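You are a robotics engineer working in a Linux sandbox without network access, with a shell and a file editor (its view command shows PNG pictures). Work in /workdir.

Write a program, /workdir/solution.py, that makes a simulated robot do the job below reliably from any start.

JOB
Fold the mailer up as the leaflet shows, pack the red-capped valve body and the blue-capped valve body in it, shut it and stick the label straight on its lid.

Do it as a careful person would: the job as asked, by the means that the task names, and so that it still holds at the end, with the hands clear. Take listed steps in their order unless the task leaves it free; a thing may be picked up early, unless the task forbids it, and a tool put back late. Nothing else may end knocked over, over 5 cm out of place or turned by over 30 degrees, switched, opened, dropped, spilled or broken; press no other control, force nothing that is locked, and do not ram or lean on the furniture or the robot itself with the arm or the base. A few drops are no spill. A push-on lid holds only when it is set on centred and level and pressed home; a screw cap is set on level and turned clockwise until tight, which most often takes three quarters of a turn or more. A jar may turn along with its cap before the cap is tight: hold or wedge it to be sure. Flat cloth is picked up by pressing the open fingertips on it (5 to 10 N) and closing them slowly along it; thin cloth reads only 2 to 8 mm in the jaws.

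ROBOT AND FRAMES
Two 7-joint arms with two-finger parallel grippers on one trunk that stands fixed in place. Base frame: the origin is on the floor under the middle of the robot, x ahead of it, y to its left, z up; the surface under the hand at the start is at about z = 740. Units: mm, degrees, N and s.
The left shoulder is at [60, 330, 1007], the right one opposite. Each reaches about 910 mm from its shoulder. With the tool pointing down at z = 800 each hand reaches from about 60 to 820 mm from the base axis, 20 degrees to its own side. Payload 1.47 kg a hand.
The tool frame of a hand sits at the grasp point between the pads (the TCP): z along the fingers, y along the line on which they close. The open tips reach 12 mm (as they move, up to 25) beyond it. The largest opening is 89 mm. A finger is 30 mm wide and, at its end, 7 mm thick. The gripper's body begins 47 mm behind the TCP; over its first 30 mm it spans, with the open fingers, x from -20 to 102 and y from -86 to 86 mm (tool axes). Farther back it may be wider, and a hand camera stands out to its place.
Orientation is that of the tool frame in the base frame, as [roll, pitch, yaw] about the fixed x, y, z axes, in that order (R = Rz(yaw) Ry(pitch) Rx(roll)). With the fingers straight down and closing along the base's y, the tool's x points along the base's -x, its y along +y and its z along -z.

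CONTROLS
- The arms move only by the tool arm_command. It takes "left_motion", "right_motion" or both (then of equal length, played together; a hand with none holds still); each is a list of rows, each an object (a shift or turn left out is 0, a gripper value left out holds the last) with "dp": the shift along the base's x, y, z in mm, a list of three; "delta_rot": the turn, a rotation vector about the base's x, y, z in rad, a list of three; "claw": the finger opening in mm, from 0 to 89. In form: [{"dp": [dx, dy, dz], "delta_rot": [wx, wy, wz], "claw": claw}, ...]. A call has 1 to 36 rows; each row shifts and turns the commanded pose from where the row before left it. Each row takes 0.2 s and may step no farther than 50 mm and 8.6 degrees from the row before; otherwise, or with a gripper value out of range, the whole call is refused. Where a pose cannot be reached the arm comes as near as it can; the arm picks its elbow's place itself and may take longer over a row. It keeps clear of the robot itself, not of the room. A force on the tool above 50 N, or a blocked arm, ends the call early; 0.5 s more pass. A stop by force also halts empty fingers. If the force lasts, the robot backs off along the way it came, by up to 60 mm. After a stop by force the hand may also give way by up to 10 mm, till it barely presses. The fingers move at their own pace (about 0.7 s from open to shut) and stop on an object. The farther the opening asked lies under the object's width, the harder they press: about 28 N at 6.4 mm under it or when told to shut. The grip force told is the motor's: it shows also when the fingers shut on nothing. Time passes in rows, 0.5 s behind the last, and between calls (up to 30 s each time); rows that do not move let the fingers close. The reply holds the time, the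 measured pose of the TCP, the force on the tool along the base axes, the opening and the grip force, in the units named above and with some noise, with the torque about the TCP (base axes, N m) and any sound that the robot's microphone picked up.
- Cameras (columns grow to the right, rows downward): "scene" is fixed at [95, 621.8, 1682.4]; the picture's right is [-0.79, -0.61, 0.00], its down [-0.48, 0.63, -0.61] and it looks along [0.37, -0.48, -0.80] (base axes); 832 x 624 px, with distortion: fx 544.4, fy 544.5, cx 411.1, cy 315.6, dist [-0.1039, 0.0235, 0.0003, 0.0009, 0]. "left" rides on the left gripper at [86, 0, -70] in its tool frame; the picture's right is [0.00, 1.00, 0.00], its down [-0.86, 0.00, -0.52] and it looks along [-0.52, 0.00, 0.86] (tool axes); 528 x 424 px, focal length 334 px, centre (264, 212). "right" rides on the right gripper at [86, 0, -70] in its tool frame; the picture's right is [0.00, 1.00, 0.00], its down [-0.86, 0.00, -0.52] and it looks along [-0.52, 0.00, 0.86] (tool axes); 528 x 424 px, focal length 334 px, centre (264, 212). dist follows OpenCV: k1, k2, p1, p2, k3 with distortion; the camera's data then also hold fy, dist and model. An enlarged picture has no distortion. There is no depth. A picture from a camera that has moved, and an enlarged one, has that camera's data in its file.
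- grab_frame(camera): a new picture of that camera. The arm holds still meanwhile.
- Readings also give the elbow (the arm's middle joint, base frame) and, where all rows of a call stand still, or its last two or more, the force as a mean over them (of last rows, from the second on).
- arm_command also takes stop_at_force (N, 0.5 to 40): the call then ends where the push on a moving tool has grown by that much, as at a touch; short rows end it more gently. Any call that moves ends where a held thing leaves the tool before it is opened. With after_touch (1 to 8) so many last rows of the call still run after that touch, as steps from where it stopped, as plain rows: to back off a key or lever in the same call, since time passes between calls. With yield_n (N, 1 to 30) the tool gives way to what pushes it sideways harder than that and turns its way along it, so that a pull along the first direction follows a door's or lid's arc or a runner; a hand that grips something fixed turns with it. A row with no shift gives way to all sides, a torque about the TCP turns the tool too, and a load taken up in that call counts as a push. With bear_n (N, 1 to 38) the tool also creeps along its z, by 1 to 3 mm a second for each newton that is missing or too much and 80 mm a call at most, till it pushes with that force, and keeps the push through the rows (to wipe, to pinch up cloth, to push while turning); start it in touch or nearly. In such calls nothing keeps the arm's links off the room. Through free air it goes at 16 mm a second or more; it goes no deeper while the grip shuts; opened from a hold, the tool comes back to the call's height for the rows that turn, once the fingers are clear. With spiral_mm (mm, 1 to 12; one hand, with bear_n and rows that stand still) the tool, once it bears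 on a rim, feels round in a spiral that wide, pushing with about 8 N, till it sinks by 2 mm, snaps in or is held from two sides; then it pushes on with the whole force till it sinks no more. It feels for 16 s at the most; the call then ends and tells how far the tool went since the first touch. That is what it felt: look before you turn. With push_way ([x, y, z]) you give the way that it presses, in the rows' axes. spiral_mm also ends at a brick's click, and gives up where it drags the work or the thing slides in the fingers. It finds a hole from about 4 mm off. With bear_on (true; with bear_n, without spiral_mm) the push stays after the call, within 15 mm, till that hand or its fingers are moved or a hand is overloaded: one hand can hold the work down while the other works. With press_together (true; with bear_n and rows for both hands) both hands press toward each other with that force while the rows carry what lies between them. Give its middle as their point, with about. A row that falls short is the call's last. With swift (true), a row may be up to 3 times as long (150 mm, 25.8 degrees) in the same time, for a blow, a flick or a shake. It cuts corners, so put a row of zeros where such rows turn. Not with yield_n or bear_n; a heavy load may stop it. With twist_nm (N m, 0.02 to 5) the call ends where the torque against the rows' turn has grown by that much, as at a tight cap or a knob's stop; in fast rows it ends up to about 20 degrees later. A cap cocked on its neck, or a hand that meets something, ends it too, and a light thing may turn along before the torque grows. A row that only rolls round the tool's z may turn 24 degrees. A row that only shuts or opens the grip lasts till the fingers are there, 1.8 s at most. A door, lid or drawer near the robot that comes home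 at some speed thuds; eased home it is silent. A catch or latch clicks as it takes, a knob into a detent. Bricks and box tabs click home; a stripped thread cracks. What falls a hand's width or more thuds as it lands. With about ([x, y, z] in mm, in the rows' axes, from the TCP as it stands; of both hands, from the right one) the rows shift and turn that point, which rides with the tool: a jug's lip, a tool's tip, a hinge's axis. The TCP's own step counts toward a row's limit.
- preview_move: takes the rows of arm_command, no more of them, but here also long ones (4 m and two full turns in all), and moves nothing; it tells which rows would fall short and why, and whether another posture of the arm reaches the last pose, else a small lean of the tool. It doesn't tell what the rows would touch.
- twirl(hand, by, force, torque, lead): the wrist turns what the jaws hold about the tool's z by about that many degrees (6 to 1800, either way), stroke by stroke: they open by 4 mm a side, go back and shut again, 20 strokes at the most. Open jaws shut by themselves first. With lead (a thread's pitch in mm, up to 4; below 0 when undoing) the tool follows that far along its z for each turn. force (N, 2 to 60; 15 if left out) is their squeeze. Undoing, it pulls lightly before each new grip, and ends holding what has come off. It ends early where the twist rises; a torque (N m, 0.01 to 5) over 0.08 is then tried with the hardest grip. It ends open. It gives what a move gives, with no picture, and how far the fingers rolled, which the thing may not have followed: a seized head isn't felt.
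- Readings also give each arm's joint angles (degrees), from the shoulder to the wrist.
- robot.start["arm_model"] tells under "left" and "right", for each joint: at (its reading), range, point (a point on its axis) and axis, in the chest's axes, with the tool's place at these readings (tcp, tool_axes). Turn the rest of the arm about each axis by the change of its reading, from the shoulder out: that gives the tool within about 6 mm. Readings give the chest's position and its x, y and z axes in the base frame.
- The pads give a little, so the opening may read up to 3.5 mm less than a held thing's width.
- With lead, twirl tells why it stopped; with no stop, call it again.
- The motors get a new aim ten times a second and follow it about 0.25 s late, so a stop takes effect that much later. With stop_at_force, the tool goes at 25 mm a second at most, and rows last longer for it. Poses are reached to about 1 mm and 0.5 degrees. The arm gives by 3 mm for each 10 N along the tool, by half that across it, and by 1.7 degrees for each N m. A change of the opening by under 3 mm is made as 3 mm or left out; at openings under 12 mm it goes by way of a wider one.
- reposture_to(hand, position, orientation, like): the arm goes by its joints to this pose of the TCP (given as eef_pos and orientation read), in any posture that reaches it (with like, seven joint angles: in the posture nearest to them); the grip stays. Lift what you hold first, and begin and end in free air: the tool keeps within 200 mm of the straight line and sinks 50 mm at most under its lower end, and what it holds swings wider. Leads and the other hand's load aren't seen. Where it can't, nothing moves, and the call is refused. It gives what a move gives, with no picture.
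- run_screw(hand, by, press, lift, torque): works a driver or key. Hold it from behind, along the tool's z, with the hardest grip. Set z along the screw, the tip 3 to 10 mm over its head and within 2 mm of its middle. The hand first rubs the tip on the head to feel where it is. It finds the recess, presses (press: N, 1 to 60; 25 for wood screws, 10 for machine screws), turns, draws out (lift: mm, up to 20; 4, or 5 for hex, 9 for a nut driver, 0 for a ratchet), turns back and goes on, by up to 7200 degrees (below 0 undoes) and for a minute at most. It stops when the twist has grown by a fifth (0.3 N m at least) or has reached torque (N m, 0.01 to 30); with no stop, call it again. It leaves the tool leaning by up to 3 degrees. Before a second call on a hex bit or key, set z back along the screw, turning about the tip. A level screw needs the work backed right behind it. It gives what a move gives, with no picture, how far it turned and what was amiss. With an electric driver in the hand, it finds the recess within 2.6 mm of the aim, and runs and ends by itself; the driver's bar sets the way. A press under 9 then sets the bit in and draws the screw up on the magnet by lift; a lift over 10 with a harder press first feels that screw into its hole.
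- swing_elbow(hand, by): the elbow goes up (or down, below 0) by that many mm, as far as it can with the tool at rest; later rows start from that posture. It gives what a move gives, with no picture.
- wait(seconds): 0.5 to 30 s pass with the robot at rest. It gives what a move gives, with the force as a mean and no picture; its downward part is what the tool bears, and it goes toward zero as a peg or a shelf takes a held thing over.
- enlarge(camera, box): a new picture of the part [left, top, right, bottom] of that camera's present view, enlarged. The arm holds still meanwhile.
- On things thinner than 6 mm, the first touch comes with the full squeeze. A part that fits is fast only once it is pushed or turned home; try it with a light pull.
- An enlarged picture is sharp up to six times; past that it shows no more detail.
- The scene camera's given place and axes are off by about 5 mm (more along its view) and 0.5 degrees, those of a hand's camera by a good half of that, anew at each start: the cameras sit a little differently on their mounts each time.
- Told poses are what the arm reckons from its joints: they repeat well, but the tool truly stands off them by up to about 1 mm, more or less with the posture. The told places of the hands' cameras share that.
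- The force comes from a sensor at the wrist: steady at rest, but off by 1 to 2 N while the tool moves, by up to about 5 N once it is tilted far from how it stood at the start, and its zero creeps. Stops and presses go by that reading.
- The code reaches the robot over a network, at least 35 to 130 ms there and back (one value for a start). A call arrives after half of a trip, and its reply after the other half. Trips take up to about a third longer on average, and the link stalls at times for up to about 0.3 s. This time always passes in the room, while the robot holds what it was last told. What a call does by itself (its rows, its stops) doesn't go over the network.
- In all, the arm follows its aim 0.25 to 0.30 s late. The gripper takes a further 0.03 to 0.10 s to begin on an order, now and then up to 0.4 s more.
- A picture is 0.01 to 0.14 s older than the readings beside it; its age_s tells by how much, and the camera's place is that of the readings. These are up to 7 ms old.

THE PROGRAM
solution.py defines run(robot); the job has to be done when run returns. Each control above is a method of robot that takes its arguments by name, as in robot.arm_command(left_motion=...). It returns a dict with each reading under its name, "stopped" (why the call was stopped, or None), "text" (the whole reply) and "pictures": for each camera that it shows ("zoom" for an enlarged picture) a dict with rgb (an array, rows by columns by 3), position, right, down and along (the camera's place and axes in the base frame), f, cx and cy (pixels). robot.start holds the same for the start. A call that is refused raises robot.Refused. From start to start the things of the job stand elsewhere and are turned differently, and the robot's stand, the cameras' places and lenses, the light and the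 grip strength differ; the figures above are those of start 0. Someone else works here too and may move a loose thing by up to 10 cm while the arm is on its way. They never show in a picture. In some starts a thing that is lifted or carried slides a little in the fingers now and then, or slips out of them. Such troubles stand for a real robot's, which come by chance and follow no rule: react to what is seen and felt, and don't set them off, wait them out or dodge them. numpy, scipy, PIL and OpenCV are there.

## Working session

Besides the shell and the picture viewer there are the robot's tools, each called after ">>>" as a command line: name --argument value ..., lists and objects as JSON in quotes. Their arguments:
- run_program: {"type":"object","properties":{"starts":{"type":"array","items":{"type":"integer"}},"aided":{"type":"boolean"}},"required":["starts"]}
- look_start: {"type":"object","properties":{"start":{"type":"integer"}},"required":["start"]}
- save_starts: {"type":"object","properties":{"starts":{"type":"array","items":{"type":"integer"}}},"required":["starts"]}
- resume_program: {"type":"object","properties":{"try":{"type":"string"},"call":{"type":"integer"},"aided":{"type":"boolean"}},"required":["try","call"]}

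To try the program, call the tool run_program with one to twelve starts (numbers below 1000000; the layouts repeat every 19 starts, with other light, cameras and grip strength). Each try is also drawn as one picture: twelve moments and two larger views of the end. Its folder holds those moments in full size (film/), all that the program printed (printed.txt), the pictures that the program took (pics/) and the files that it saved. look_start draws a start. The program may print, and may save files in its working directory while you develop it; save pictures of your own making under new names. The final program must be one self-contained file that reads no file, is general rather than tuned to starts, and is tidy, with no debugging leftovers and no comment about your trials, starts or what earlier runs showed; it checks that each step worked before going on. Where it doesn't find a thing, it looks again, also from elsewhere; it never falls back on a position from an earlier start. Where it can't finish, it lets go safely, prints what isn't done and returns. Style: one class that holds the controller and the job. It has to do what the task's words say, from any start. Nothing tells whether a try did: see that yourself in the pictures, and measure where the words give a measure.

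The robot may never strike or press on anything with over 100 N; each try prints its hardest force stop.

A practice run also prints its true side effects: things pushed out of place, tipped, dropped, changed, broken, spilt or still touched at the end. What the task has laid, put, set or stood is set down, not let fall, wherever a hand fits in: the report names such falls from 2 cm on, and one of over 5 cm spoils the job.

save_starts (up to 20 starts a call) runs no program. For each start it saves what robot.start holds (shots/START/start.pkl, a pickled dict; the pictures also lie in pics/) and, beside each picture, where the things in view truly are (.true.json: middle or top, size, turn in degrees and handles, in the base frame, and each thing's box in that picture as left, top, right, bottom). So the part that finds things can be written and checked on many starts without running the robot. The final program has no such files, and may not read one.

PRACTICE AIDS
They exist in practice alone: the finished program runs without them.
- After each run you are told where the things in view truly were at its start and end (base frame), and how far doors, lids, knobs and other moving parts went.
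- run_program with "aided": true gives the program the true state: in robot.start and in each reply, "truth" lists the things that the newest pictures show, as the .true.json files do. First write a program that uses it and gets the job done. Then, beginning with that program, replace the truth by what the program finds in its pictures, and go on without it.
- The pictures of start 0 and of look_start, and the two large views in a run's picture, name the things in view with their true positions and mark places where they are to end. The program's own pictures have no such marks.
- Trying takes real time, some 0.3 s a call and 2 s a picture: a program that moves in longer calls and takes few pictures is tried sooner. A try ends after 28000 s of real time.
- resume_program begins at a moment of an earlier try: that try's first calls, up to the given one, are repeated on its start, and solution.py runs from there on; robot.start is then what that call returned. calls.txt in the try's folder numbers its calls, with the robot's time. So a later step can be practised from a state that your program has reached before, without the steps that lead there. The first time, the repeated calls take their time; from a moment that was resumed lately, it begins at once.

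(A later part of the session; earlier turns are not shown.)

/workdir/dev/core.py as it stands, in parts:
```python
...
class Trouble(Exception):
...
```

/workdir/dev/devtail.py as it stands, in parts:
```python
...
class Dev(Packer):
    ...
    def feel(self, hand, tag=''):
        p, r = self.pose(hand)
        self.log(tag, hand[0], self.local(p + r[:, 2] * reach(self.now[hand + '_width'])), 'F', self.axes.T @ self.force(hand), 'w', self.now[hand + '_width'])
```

```bash
cd /workdir; ls; ls dev; cat dev/core.py; cat dev/const.py
```

```text
__pycache__
dev
pics
runs
shots
solution.py
start0
base.py
const.py
core.py
devtail.py
e1.py
e2.py
e3.py
fold.py
g
geo.py
ikx.py
lay.py
mk
mock.py
mont.py
p
scan.py
u.py
import math

import cv2
import numpy as np
from scipy.spatial.transform import Rotation

HANDS = ('left', 'right')
SIDE = {'left': -1, 'right': 1}
OTHER = {'left': 'right', 'right': 'left'}
OPEN = 89.0
TABLE = 740.0


def vec(*a):
    return np.array(a, float)


def unit(v):
    return np.asarray(v, float) / np.linalg.norm(v)


def sin(deg):
    return math.sin(math.radians(deg))


def cos(deg):
    return math.cos(math.radians(deg))


def turn(axis, deg):
    return Rotation.from_rotvec(unit(axis) * math.radians(deg)).as_matrix()


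def frame(z, x):
    """Tool axes with the fingers along z and the camera on the side of x."""
    z = unit(z)
    x = unit(np.asarray(x, float) - z * np.dot(z, x))
    return np.column_stack([x, np.cross(z, x), z])


def reach(width):
    """How far the fingertips stand beyond the TCP at this opening."""
    return math.sqrt(55 ** 2 - (width / 2 - 9) ** 2) - 29.9


X, Y, Z = np.eye(3)


class Trouble(Exception):
    pass


class Packer:
    def __init__(self, robot):
        self.robot = robot
        self.now = robot.start
        self.model = MODEL(robot)
        self.aim = {h: self.relaxed(h) for h in HANDS}
        self.origin, self.axes = vec(0, 0, TABLE), np.eye(3)
        self.heard = ''

    # ---------------------------------------------------------------- arms

    def pose(self, hand):
        return (vec(*self.now[hand + '_eef_pos']),
                Rotation.from_euler('xyz', self.now[hand + '_orientation'], degrees=True).as_matrix())

    def force(self, hand):
        return vec(*self.now[hand + '_wrist_force'])

    def relaxed(self, hand):
        """The commanded pose, reckoned from the measured one and the arm's give."""
        p, r = self.pose(hand)
        f = r.T @ self.force(hand)
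        if np.linalg.norm(f) < 2:
            return p, r
        give = Rotation.from_rotvec(-math.radians(1.7) * vec(*self.now[hand + '_moment']))
        return p - r @ (f * vec(.15, .15, .3)), give.as_matrix() @ r

    def move(self, paths, step=45, swing=8, **options):
        """Play lists of (position, axes, opening) waypoints; None keeps a value."""
        paths = {h: p if isinstance(p, list) else [p] for h, p in paths.items()}
        rows, goal = {h: [] for h in paths}, dict(self.aim)
        for i in range(max(map(len, paths.values()))):
            legs = {}
            for h, path in paths.items():
                p, r, width = path[min(i, len(path) - 1)]
                p, r = goal[h][0] if p is None else p, goal[h][1] if r is None else r
                legs[h] = p - goal[h][0], Rotation.from_matrix(r @ goal[h][1].T).as_rotvec(), width
                goal[h] = p, r
            n = max(1, *(math.ceil(max(np.linalg.norm(d) / step, np.degrees(np.linalg.norm(w)) / swing) - 1e-6)
                         for d, w, _ in legs.values()))
            for h, (d, w, width) in legs.items():
                row = {'dp': (d / n).tolist(), 'delta_rot': (w / n).tolist()}
                rows[h] += [row if width is None else dict(row, claw=float(width))] * n
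        for first in range(0, max(map(len, rows.values())), 36):
            self.now = self.robot.arm_command(**{h + '_motion': rows[h][first:first + 36] for h in rows}, **options)
            self.heard += self.now['text']
            self.note()
            if self.now['stopped']:
                break
        exact = not self.now['stopped'] and 'bear_n' not in options
        for h in paths:
            got = self.relaxed(h)
            there = (np.linalg.norm(got[0] - goal[h][0]) < 5 and
                     Rotation.from_matrix(got[1] @ goal[h][1].T).magnitude() < 0.06)
            self.aim[h] = goal[h] if exact and there else got
            if exact and not there:
                self.log('SHORT', h, got[0] - goal[h][0], self.now[h + '_joint angles'])
        return not self.now['stopped']

    def wait(self, seconds):
        self.now = self.robot.wait(seconds=seconds)

    def kinematics(self, hand, q):
        """Tool position, tool axes, Jacobian and joint places at the joint angles q."""
        m = self.model[hand]
        r, t, points, axes = np.eye(3), vec(*self.now['chest position']), [], []
        steps = Rotation.from_rotvec(np.array(m['axis']) * np.radians(q - m['at'])[:, None]).as_matrix()
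        for point, axis, step in zip(np.array(m['point']), m['axis'], steps):
            points.append(r @ point + t)
            axes.append(r @ axis)
            t = t + r @ (point - step @ point)
            r = r @ step
        p, points, axes = r @ m['tcp'] + t, np.array(points), np.array(axes)
        return p, r @ np.array(m['tool_axes']).T, np.vstack([np.cross(axes, p - points).T / 300, axes.T]), points

    def solve(self, hand, q, p, r, rounds=40, relax=0.15):
        """Joint angles near q that reach a pose, and the error left in mm."""
        low, high = np.array(self.model[hand]['range']).T
        for i in range(rounds):
            at, axes, jac, _ = self.kinematics(hand, q)
            err = np.r_[(p - at) / 300, Rotation.from_matrix(r @ axes.T).as_rotvec()]
            inverse = jac.T @ np.linalg.inv(jac @ jac.T + 2e-3 * np.eye(6))
            pull = -relax * (i < rounds - 5) * (q * vec(0, 0, 1, 0, .3, 0, 0) + 60 * ((2 * q - low - high) / (high - low)) ** 9)
            dq = np.degrees(inverse @ err) + pull - inverse @ jac @ pull
            q = np.clip(q + dq / max(1, np.abs(dq).max() / 25), low, high)
        return q, 300 * np.linalg.norm(err)

    def posture(self, hand, poses):
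        """The posture at the first pose from which the arm follows the others most freely."""
        low, high = np.array(self.model[hand]['range']).T
        now, best = vec(*self.now[hand + '_joint angles']), (-np.inf, None)
        for seed in [now] + [vec(30, 20, 0, 110, bend, 60, roll) for bend in (-60, 60) for roll in (-130, 0, 130)]:
            q, path, miss = seed, [], 0
            for pose in poses:
                q, err = self.solve(hand, q, *pose[:2], rounds=12 if path else 30)
                path.append(q)
                miss = max(miss, err)
            room = min(25, np.minimum(path - low, high - path).min())
            elbow = min(self.kinematics(hand, q)[3][3, 2] for q in path)
            score = room - 3 * miss - max(0, TABLE + 400 - elbow) / 3 - np.abs(path[0] - now).max() / 60
            best = max(best, (score, path), key=lambda b: b[0])
        return best

    def gap(self, angles):
        """The least distance between the two arms' links at these joint angles."""
        links = []
        for hand, q in angles.items():
            p, r, _, joints = self.kinematics(hand, q)
            knots = [joints[0], joints[3], joints[5], p - 247 * r[:, 2], p - 150 * r[:, 2]]
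            links.append(np.vstack([np.linspace(a, b, 8) for a, b in zip(knots, knots[1:])]))
        return np.linalg.norm(links[0][:, None] - links[1], axis=2).min()

    def ease(self, plans):
        """How freely both arms can follow their lists of poses side by side."""
        (a, first), (b, second) = (self.posture(h, plans[h]) for h in HANDS)
        gap = min(self.gap({'left': p, 'right': q}) for p in first[1:] for q in second[1:])
        self.log('ease', round(a), round(b), round(gap))
        return min(a, b, (gap - 140) / 2)

    def travel(self, hand, poses):
        """Go through free air to the first pose, in a posture that suits the ones after it."""
        p, r, width = poses[0]
        score, (q, *_) = self.posture(hand, poses)
        self.log('travel', hand, round(score), q)
        if width is not None and abs(self.now[hand + '_width'] - width) > 3:
            self.move({hand: (None, None, width)})
        self.now = self.robot.reposture_to(hand=hand, position=p.tolist(), like=q.tolist(),
                                           orientation=Rotation.from_matrix(r).as_euler('xyz', degrees=True).tolist())
        self.note()
        self.aim[hand] = p, r

    # ---------------------------------------------------------------- the mailer's frame

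    def place(self, u, v, z):
        return self.origin + self.axes @ vec(u, v, z)

    def local(self, p):
        return self.axes.T @ (p - self.origin)

    def tool(self, point, along, camera, width=0.0, pad=0):
        """The waypoint that puts the fingertips' middle, or one pad's end, at a point of the mailer's frame."""
        r = self.axes @ frame(along, camera)
        return self.place(*point) - r @ vec(0, pad * width / 2, reach(width) - 1.5 * abs(pad)), r, width

    @staticmethod
    def shifted(waypoint, by):
        return waypoint[0] + by, *waypoint[1:]

    def lifted(self, hand, height, width=None):
        p, r = self.aim[hand]
        return vec(p[0], p[1], max(p[2], TABLE + height)), r, width

    def withdraw(self, *hands):
        """Raise these hands and take them out to their own sides."""
        paths = {}
        for h in hands:
            p, r, _ = up = self.lifted(h, 260)
            paths[h] = [up, (vec(min(p[0], 450), -SIDE[h] * max(300, -SIDE[h] * p[1]), p[2]), None, None)]
        self.move(paths)

ARM={'left': {'at': [37.41, -23.13, -16.28, 126.45, -6.54, 75.97, -156.02], 'range': [[-175.0, 175.0], [-116.0, 118.0], [-175.0, 175.0], [-3.0, 181.0], [-175.0, 175.0], [-95.0, 178.0], [-175.0, 175.0]], 'point': [[60.0, 330.0, 0.0], [60.0, 330.0, 0.0], [-31.4, 399.9, 269.4], [14.3, 383.5, 289.2], [338.6, 248.9, 280.7], [338.6, 248.9, 280.7], [408.0, 218.1, 183.6]], 'axis': [[0.0, 0.0, -1.0], [0.6076, 0.7943, 0.0], [0.312, -0.2387, -0.9196], [0.3784, 0.9191, -0.1101], [-0.8864, 0.3941, 0.2431], [0.4063, 0.9137, 0.0003], [0.0005, -0.0006, 1.0]], 'slides': [False, False, False, False, False, False, False], 'tcp': [407.9, 218.2, 33.8], 'tool_axes': [[-1.0, 0.0, 0.0005], [0.0, 1.0, 0.0006], [-0.0005, 0.0006, -1.0]]}, 'right': {'at': [55.78, -10.9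, -26.2, 113.11, -5.0, 76.81, -148.81], 'range': [[-175.0, 175.0], [-116.0, 118.0], [-175.0, 175.0], [-3.0, 181.0], [-175.0, 175.0], [-95.0, 178.0], [-175.0, 175.0]], 'point': [[60.0, -330.0, 0.0], [60.0, -330.0, 0.0], [28.8, -375.8, 287.7], [74.0, -350.6, 296.6], [378.0, -174.8, 293.2], [378.0, -174.8, 293.2], [443.0, -135.7, 196.1]], 'axis': [[0.0, 0.0, 1.0], [-0.8269, 0.5623, 0.0], [-0.1064, -0.1564, 0.982], [-0.4982, 0.863, 0.0835], [0.8332, 0.5032, -0.2293], [-0.5172, 0.8558, -0.0014], [-0.0003, -0.0018, -1.0]], 'slides': [False, False, False, False, False, False, False], 'tcp': [443.0, -135.9, 46.4], 'tool_axes': [[-1.0, 0.0008, 0.0003], [0.0008, 1.0, -0.0018], [-0.0003, -0.0018, -1.0]]}}
SCENE={'position': [95.0, 621.8, 1682.4], 'right': [-0.7938, -0.6082, 0.0], 'down': [-0.4839, 0.6315, -0.6058], 'along': [0.3685, -0.4809, -0.7956], 'f': 544.4, 'cx': 411.1, 'cy': 315.6, 'fy': 544.5, 'dist': [-0.1039, 0.0235, 0.0003, 0.0009, 0.0], 'model': 'radial', 'age_s': 0.118}
```

```bash
cd /workdir; cat dev/fold.py; cat dev/devtail.py; cat dev/e2.py; cat dev/mk; cat dev/p; cat dev/g
```

```text
    def press(self, hand, waypoint):
        """Hold the card down under both open fingertips."""
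        self.move({hand: waypoint})
        way = unit(2 * waypoint[1][:, 2] - Z)
        self.move({hand: [(None, None, None)] * 7}, bear_n=33, push_way=way.tolist(), bear_on=True)

    def front_wall(self):
        def pad(s, angle, radius, lean, width=OPEN, off=1.5):
            point = 45 * s, -46.6 - radius * cos(angle) - off * sin(angle), 1.4 + radius * sin(angle) - off * cos(angle)
            return self.tool(point, (0, sin(lean), -cos(lean)), -s * X, width, -s)

        def plans(pusher):
            s = SIDE[pusher]
            start = pad(s, 0, 85, 2.5, off=-5)
            hold = self.tool((-6 * s, 24, 12), (0, -sin(17), -cos(17)), Y, OPEN)
            return {pusher: [self.shifted(start, vec(0, -130 * s, 160)), start, pad(s, 35, 62, 37),
                             pad(s, 60, 62, 46, 14), pad(s, 145, 62, 46, 14)],
                    OTHER[pusher]: [self.shifted(hold, vec(0, 60 * s, 130)), hold]}

        pusher = max(HANDS, key=lambda h: self.ease(plans(h)))
        holder, s, plan = OTHER[pusher], SIDE[pusher], plans(pusher)
        self.travel(pusher, plan[pusher])
        self.travel(holder, plan[holder])
        self.move({h: self.shifted(plan[h][1], 90 * Z) for h in HANDS})
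        self.press(holder, plan[holder][1])
        self.feel(holder)
        start = plan[pusher][1]
        self.move({pusher: start})
        self.move({pusher: self.shifted(start, -9 * Z)}, step=2, stop_at_force=2)
        self.feel(pusher, 'touch')
        level = self.pose(pusher)[0][2]
        near = pad(s, 0, 76, 2.5)
        self.move({pusher: (vec(*near[0][:2], level), near[1], None)}, step=3)
        self.move({pusher: [(None, None, None)] * 6}, bear_n=8, push_way=self.axes[:, 1].tolist())
        self.feel(pusher, 'edge')
        for a, b in ((0, 5), (5, 14), (14, 26), (26, 40)):
            slip = self.pose(pusher)[0] - pad(s, a, 74, 2.5 + a / 4)[0]
            way = self.axes @ vec(0, cos((a + b) / 2), -sin((a + b) / 2))
            self.move({pusher: [self.shifted(pad(s, c, 74, 2.5 + c / 4), slip) for c in np.linspace(a, b, 6)[1:]]},
                      bear_n=8, push_way=way.tolist())
            self.feel(pusher, b)
        self.move({pusher: [pad(s, 38, 88, 14), pad(s, 20, 92, 30)]}, step=15)
        self.truth('sprung')
        floor = (level - start[0][2] + 5) * Z
        self.move({pusher: [self.shifted(pad(s, 0, r, 46, off=-5.5), floor) for r in (92, 62)]}, step=12)
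        self.feel(pusher, 'scoop')
        self.move({pusher: [pad(s, a, 62, 46) for a in (16, 28, 40, 50)] + [pad(s, 54, 62, 46, 50), pad(s, 58, 62, 46, 14)]}, step=14)
        sweep = [pad(s, a, 62, 46, 14) for a in range(65, 138, 8)]
        self.move({pusher: sweep}, step=12)
        self.feel(pusher, 'over'); self.feel(holder); self.truth('over')
        away = self.shifted(sweep[4], -60 * sweep[4][1][:, 2])
        self.move({pusher: sweep[-2:3:-1] + [away]}, step=20)
        self.move({h: self.lifted(h, 150) for h in HANDS})
        self.withdraw(*HANDS)
        self.truth('done')

    def drag(self, hand, x, y, yaw):
        hold = self.tool((0, 20, 12), -Z, Y, OPEN)
        self.travel(hand, [self.shifted(hold, 100 * Z), hold])
        self.move({hand: hold})
        self.move({hand: [(None, None, None)] * 5}, bear_n=12)
        height = self.aim[hand][0][2]
        self.origin, self.axes = vec(x, y, TABLE), turn(Z, yaw)
        p, r, _ = self.tool((0, 20, 12), -Z, Y, OPEN)
        self.move({hand: (vec(*p[:2], height), r, None)}, step=12, swing=4, bear_n=12)
        self.move({hand: self.lifted(hand, 120)})
        self.withdraw(hand)

    def wall_grip(self, hand, u, lean=0, angle=90, pitch=0, width=0, height=50):
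        """The waypoint of a hand that pinches the front wall, with the floor pitched up about the back crease."""
        s = SIDE[hand]
        tilt = turn(X, 90 - angle - pitch)
        hinge = vec(u, 46.6 - 93.2 * cos(pitch), 1.4 + 93.2 * sin(pitch))
        return self.tool(hinge + tilt @ (height * Z), tilt @ vec(-s * sin(lean), 0, -cos(lean)), -s * X, width)

    def pinch(self, hand, grip, angle, later=()):
        over = grip(angle, width=64)
        away = self.shifted(over, -80 * over[1][:, 2] + 30 * Z)
        self.travel(hand, [away, over, *later])
        self.move({hand: [over, grip(angle, width=25), grip(angle)]}, step=25)
        self.move({hand: [(None, None, 0), grip(90)]})
        self.feel(hand, 'pinch')

    def back_wall(self):
        back = vec(cos(38) * cos(42), cos(38) * sin(42), sin(38))
        camera = vec(-.6, .8, -.25)

        def finger(angle, u=-5):
            inward = vec(0, -sin(angle), cos(angle))
            d = frame(-back, camera).T @ inward
            off = 1.4 + 15 * abs(d[0]) + 6.5 * abs(d[1])
            return self.tool(vec(u, 46.6 + 68 * cos(angle), 1.4 + 68 * sin(angle)) - off * inward, -back, camera)

        def grip(angle, pitch=0, width=0):
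            return self.wall_grip('left', -88, 47, angle, pitch, width, 55)

        arc = [grip(np.interp(p, (0, 36, 126), (90, 76, 6)), p) for p in range(0, 127, 9)]
        self.pinch('left', grip, 78, [arc[7], arc[-1], grip(142)])
        pin = self.tool((55, 180, 18), (-cos(58) * cos(20), -cos(58) * sin(20), -sin(58)), (-.34, .94, 0))
        angles = range(66, 147, 10)
        sweep = [finger(a) for a in angles]
        entry = [self.tool(p, -back, camera) for p in ((170, 150, 60), (-5, 145, 50))]
        aside = self.shifted(pin, self.axes @ vec(130, 0, 70))
        self.travel('right', [aside, pin, *entry, sweep[-1]])
        self.move({'right': pin})
        self.move({'right': [(None, None, None)] * 7}, bear_n=25, push_way=unit(pin[1][:, 2] - Z).tolist(), bear_on=True)
        self.feel('right', 'pin')
        for k in (1, 4, 7, 11):
            if not self.move({'left': arc[k:{1: 4, 4: 7, 7: 11, 11: 15}[k]]}, step=16): raise Trouble('lost')
            self.feel('left'); self.truth()
        self.feel('right')
        self.wait(4)
        self.shot('pitched')
        self.move({'left': arc[-2:7:-1]}, step=22)
        self.move({'right': [self.shifted(self.aim['right'] + (None,), self.axes @ vec(20, 0, 25)), aside]}, step=25)
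        self.move({'left': arc[7::-1]}, step=22)
        self.shot('down')
        self.move({'left': [grip(a) for a in range(98, 143, 11)]}, step=22)
        self.wait(4)
        self.feel('left'); self.shot('front')
        self.move({'left': [grip(a) for a in (120, 103)]}, step=22)
        self.truth('back')
        self.move({'right': entry + sweep[:1]}, step=25)
        self.feel('right'); self.shot('under')
        for a, w in zip(angles[1:], sweep[1:]):
            self.move({'right': w, 'left': grip(np.interp(a, (100, 135), (103, 78)))}, step=8)
            self.feel('right'); self.truth(a)
        self.wait(5)
        self.feel('left'); self.shot('over')
        self.move({'right': sweep[-2::-1] + entry[::-1]}, step=20)
        self.move({'left': grip(90)})
        self.withdraw('right')
        self.shot('done'); self.truth('', 'left')

    def hold_front(self, hand):
        def grip(angle, width=0):
            return self.wall_grip(hand, 20 * SIDE[hand], 42, angle, 0, width)
        self.pinch(hand, grip, 85, [self.rolled(grip(90), -SIDE[hand], 17)])
        return grip

    def rolled(self, waypoint, s, angle):
        """The waypoint carried along when the side s of the tray is raised by an angle."""
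        pivot, r = self.place(-109 * s, 0, 0), turn(self.axes[:, 1], -s * angle)
        return pivot + r @ (waypoint[0] - pivot), r @ waypoint[1], waypoint[2]

    def sloped(self, s, u, v, z, width=0):
        return self.tool((u * s, v, z), (-s, 0, -1), Z, width)

    def ears(self, hand):
        s = SIDE[hand]

        def at(u, v, width, z=22):
            return self.sloped(s, u, v, z, width)

        front = [at(175, -40, 32, 75), at(165, -40, 32, 30), at(132, -40, 32), at(130, -4, 32), at(165, -4, 32, 30)]
        back = [at(170, 44, 32, 30), at(132, 44, 32), at(130, 4, 32), at(168, 4, 32, 30)]
        both = [at(168, 2, 84, 30), at(133, 2, 84), at(130, 2, 46), at(105, 2, 44), at(80, 1, 36)]
        self.travel(hand, [self.shifted(front[0], 90 * Z), front[2], back[1], both[-1]])
        for part in front[:4], front[4:] + back[:3], back[3:] + both[:3], both[3:4], both[4:]:
            self.move({hand: part}, step=14)
            self.feel(hand); self.shot('ears')
        self.wait(4)
        self.move({hand: [at(84, 1, 20), at(150, 1, 20, 40), at(190, 1, 20, 130)]}, step=25)
        self.shot('ears done')

    def side(self, hand, grip):
        s, holder = SIDE[hand], OTHER[hand]

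        def curl(angle, radius):
            return self.sloped(s, 108.2 + radius * cos(angle), -20, 1.4 + radius * sin(angle))

        def straddle(u, z, width):
            return self.tool((u * s, -2, z), (-s * sin(8), 0, -cos(8)), -Y, width)

        under = [self.sloped(s, 290, -20, 130), self.sloped(s, 280, -20, 62), self.sloped(s, 243, -20, 62)]
        roll = [curl(*c) for c in ((36, 145), (50, 134), (65, 127), (80, 123), (95, 118), (108, 112), (118, 105), (124, 94))]
        self.travel(hand, [self.shifted(under[0], 70 * Z), under[2], roll[3], roll[-1]])
        self.move({holder: self.rolled(grip(90), s, 17), hand: under[0]}, step=20, swing=4)
        self.move({hand: under[1:]}, step=25)
        self.feel(hand); self.shot('under')
        self.move({hand: curl(33, 150), holder: self.rolled(grip(90), s, 12)}, step=10)
        self.move({hand: roll[0], holder: grip(90)}, step=10, swing=3)
        for part in roll[1:3], roll[3:5], roll[5:]:
            self.move({hand: part}, step=16)
            self.feel(hand); self.shot('curl')
        self.wait(2)
        self.move({hand: roll[-2:3:-1] + [self.sloped(s, 190, -20, 150), self.sloped(s, 200, -20, 200)]}, step=25)
        self.shot('sprung')
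        over = [straddle(*p, 50) for p in ((215, 170), (205, 112), (150, 108), (110, 100), (92, 88))]
        down = [straddle(92, 60, 50), straddle(94, 30, 50)]
        self.travel(hand, [over[0], over[-1], down[-1]])
        for part in over[1:], down:
            self.move({hand: part}, step=16)
            self.feel(hand); self.shot('over')
        for u, width in (98, 36), (101, 24), (103, 15), (104, 7):
            self.move({hand: [straddle(u, 26, width)] * 3})
            self.feel(hand); self.truth('squeeze', hand)
        self.move({hand: [straddle(104, 26, 32)] * 2 + [straddle(112, 130, 32)]}, step=25)
        self.shot('rolled')

    def let_go(self, hand):
        p, r = self.aim[hand]
        self.move({hand: [(None, None, 40), (None, None, 40), (p - 70 * r[:, 2] + 30 * Z, None, None)]}, step=30)


import time
np.set_printoptions(precision=1, suppress=True, linewidth=170)


def MODEL(robot):
    return robot.start.get('arm_model') or ARM


class Dev(Packer):
    T = {}

    def log(self, *a):
        print('%.0f' % self.now['t'], *a)

    def note(self):
        t = [l for l in self.now['text'].split('\n') if l and not l.startswith(('left_', 'right_', 'chest', 't:', 'left joints', 'right joints'))]
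        t = [l[:130] for l in t if 'as was asked' not in l and not l.startswith(('Done', 'Motion done', 'stops so far'))]
        if t: self.log('|'.join(t))
        if any('passed its limit' in l or 'blocked' in l for l in t): raise Trouble('force')

    def truth(self, tag='', cam='scene', box=None):
        r = self.robot.enlarge(camera=cam, box=box) if box else self.robot.grab_frame(camera=cam)
        seen = {t['name']: t for t in r.get('truth') or []}
        self.T.update(seen)
        m = seen.get('mailer')
        self.log(tag, m and (m['centre'], m['yaw'], m['tilt']), ' '.join('%s=%.0f' % (''.join(w[0] for w in n.split()[1:]), t['now']) for n, t in sorted(seen.items()) if 'now' in t and abs(t['now']) > .6))

    def shot(self, tag='', size=170, at=(0, 0, 60)):
        c = self.robot.start['pictures'].get('scene') or SCENE
        d = self.place(*at) - np.array(c['position']); z = d @ c['along']
        x, y = c['cx'] + c['f'] * (d @ c['right']) / z, c['cy'] + c['f'] * (d @ c['down']) / z
        self.truth(tag, box=[int(x - size * .67), int(y - size * .5), int(x + size * .67), int(y + size * .5)])

    def true_frame(self):
        m = self.T['mailer']
        self.origin, self.axes = vec(*m['centre'][:2], TABLE), turn(Z, m['yaw'])
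        walls = [self.T[n] for n in ('mailer front wall', 'mailer back wall') if n in self.T]

    def feel(self, hand, tag=''):
        p, r = self.pose(hand)
        self.log(tag, hand[0], self.local(p + r[:, 2] * reach(self.now[hand + '_width'])), 'F', self.axes.T @ self.force(hand), 'w', self.now[hand + '_width'])


def run(robot):
  try:
    b = Dev(robot); b.withdraw('left','right'); b.truth(); b.true_frame()
    b.drag('right', *AT); b.truth('dragged'); b.true_frame()
    b.front_wall(); b.true_frame()
    b.back_wall()
    b.let_go('left'); b.truth('free'); b.true_frame()
    b.hold_front('left'); b.ears('right'); b.let_go('left'); b.withdraw('left')
    grip = b.hold_front('right'); b.ears('left'); b.side('left', grip); b.withdraw('left'); b.let_go('right'); b.withdraw('right')
    grip = b.hold_front('left'); b.side('right', grip); b.withdraw('right'); b.let_go('left'); b.withdraw('left')
  except (Trouble, robot.Refused) as e: print('TROUBLE', e)
AT = 435, -40, -90
#!/bin/bash
cd /workdir/dev; cat "$@" > ../solution.py; python3 -m py_compile ../solution.py
#!/bin/bash
# head of the newest printed.txt (the part that the reply cuts off)
f=$(ls -d /workdir/runs/* | tail -1)/printed.txt; head -c -1900 $f | cut -c1-${1:-130}
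#!/bin/bash
PYTHONPATH=/workdir/dev:$PYTHONPATH python3 "$@"
```

```bash
cd /workdir; sed -i 's/^AT = .*/AT = 415, -15, -90/' dev/e2.py; python3 - <<'E'
s=open('/workdir/dev/fold.py').read()
s=s.replace("""        self.feel(hand, 'pinch')
""","""        self.feel(hand, 'pinch')
        if self.now[hand + '_width'] < 1.5: raise Trouble('no wall')
""")
open('/workdir/dev/fold.py','w').write(s)
E
dev/mk core.py fold.py devtail.py const.py e2.py; cat dev/geo.py; ls runs | tail -3
```

```text
"""offline clearance check: hand points against the blank's panels (mailer frame)"""
import sys; sys.path.insert(0,'/workdir/dev')
from core import *
np.set_printoptions(precision=0,suppress=True,linewidth=170)
def hexa(c,step=4):
    c=np.array(c,float).reshape(2,2,2,3)
    n=[max(2,int(np.linalg.norm(np.diff(c,axis=a),axis=-1).max()/step)+1) for a in range(3)]
    g=np.stack(np.meshgrid(*[np.linspace(0,1,k) for k in n],indexing='ij'),-1).reshape(-1,3)
    g=g[((g==0)|(g==1)).any(1)]
    return sum(c[i,j,k]*((g[:,0] if i else 1-g[:,0])*(g[:,1] if j else 1-g[:,1])*(g[:,2] if k else 1-g[:,2]))[:,None] for i in(0,1) for j in(0,1) for k in(0,1))
def box(x,y,z): return hexa([[a,b,c] for a in x for b in y for c in z])
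def bar(x,p,q,t):
    p,q=np.array(p,float),np.array(q,float); d=unit(q-p); n=np.array([-d[1],d[0]])*t
    return hexa([[a,*(e+s*n)] for a in x for e in(p,q) for s in(-1,1)])
def hand(w):
    h=w/2; t=reach(w); P={}
    ky,kz=np.interp(w,(0,45,89),(50,71,85)),np.interp(w,(0,45,89),(-39,-52,-68))
    for s,n in((1,'+'),(-1,'-')):
        m=vec(1,s,1)
        P['pad'+n]=box((-15,15),(h,h+6.5),(t-40,t))*m
        P['fing'+n]=np.vstack([box((-8,8),(h+6,h+12.5),(t-44,t-9)),box((-14,14),(h+5,h+17),(t-53,t-41))])*m
        P['knuck'+n]=np.vstack([bar((-7,7),(h+17,t-54),(ky-3,kz-4),5),bar((-7,7),(ky-4,kz-2),(40,-85),4),bar((-14,14),(h+11,t-47),(20,-72),6)])*m
    P['body']=hexa([[x,y,z] for z,xs in((-48,(-20,30)),(-153,(-37,37))) for x in xs for y in(-51,51)])
    P['blk']=box((-55,-33),(-22,22),(-120,-83))
    P['cam']=np.vstack([hexa([[x,y,z] for y in(-13,13) for x,z in((76,-81),(98,-68),(89,-100),(110,-88))]),hexa([[x,y,z] for y in(-5,5) for x,z in((37,-129),(37,-120),(86,-97),(82,-90))])])
    a=np.radians(np.arange(0,360,8)); P['wrist']=np.array([[38*np.cos(k),38*np.sin(k),z] for k in a for z in range(-290,-150,5)])
    return P
def panels(A):
    """A: dict of angles; returns name -> (R,t,polygon in flat coordinates)"""
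    out={}
    def add(n,par,poly,pt,ax):
        R,t=out[par][:2]; r=turn(ax,A.get(n,A.get(n[1:],0) if n[0] in 'LR' else 0)); pt=vec(*pt,1.4)
        out[n]=(R@r,t+R@(pt-r@pt),np.array(poly,float))
    rect=lambda a,b,c,d:[(a,c),(b,c),(b,d),(a,d)]
    r=turn(X,-A.get('pitch',0))@turn(Y,-A.get('roll',0)); pt=vec(*A.get('pivot',(0,46.6)),1.4)
    out['floor']=(r,pt-r@pt,np.array(rect(-108,108,-46.6,46.6)))
    add('fw','floor',rect(-104.7,104.7,-120.7,-46.6),(0,-46.6),-X); add('bw','floor',rect(-104.7,104.7,46.6,121.4),(0,46.6),X)
    add('lid','bw',rect(-96.5,96.5,121.4,209.5),(0,121.4),X)
    add('tuck','lid',[(-91.5,209.5),(91.5,209.5),(91.5,254),(85,270),(68,277),(-68,277),(-85,270),(-91.5,254)],(0,209.5),X)
    for s,n in((1,'R'),(-1,'L')):
        f=lambda p,k=1:[(s*a,k*b) for a,b in p]
        ear=[(104.7,49.7),(146.2,49.7),(146.2,103.7),(121,118.7),(104.7,118.7)]
        add(n+'fe','fw',f(ear,-1),(s*104.7,0),-s*Y); add(n+'be','bw',f(ear),(s*104.7,0),-s*Y)
        add(n+'wing','lid',f([(96.5,122.7),(162,160),(162,175),(145,190),(122,199),(96.5,201.7)]),(s*96.5,0),-s*Y)
        add(n+'ow','floor',f(rect(108.2,183.5,-47.5,47.5)),(s*108.2,0),-s*Y); add(n+'top',n+'ow',f(rect(183.5,190,-45,45)),(s*183.5,0),-s*Y)
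        add(n+'iw',n+'top',f([(190,-43.5),(262,-40.5),(265,-10),(265,10),(262,40.5),(190,43.5)]),(s*190,0),-s*Y)
    return out
def dist(P,panel):
    R,t,poly=panel; q=(P-t)@R; e=np.roll(poly,-1,0)-poly; n=np.c_[e[:,1],-e[:,0]]/np.linalg.norm(e,axis=1)[:,None]
    if ((poly.mean(0)-poly[0])@n[0])>0: n=-n
    d=((q[:,None,:2]-poly)*n).sum(-1).max(1)
    return np.hypot(np.maximum(d,0),np.maximum(abs(q[:,2]-1.4)-1.4,0))
class G(Packer):
    def __init__(s): s.origin,s.axes=vec(0,0,0),np.eye(3)
g=G()
def pts(w): return {k:v@w[1].T+w[0] for k,v in hand(w[2] or 0).items()}
def clear(w,A,tag='',lim=7,other=None):
    H=pts(w); o=[]
    for n,p in panels(A).items():
        ds={k:dist(v,p).min() for k,v in H.items()}
        b=[f'{k}:{d:.0f}' for k,d in sorted(ds.items(),key=lambda x:x[1]) if d<lim]
        if b: o.append(n+'('+' '.join(b[:3])+')')
    z={k:v[:,2].min() for k,v in H.items()}; k=min(z,key=z.get)
    if z[k]<lim: o.append(f'table({k}:{z[k]:.0f})')
    if other is not None:
        from scipy.spatial import cKDTree
        T=cKDTree(np.vstack(list(pts(other).values()))); d={k:T.query(v[::3])[0].min() for k,v in H.items()}; k=min(d,key=d.get)
        o.append(f'hands({k}:{d[k]:.0f})')
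    print(tag,' '.join(o))
032_start0
033_start0
034_start0
```

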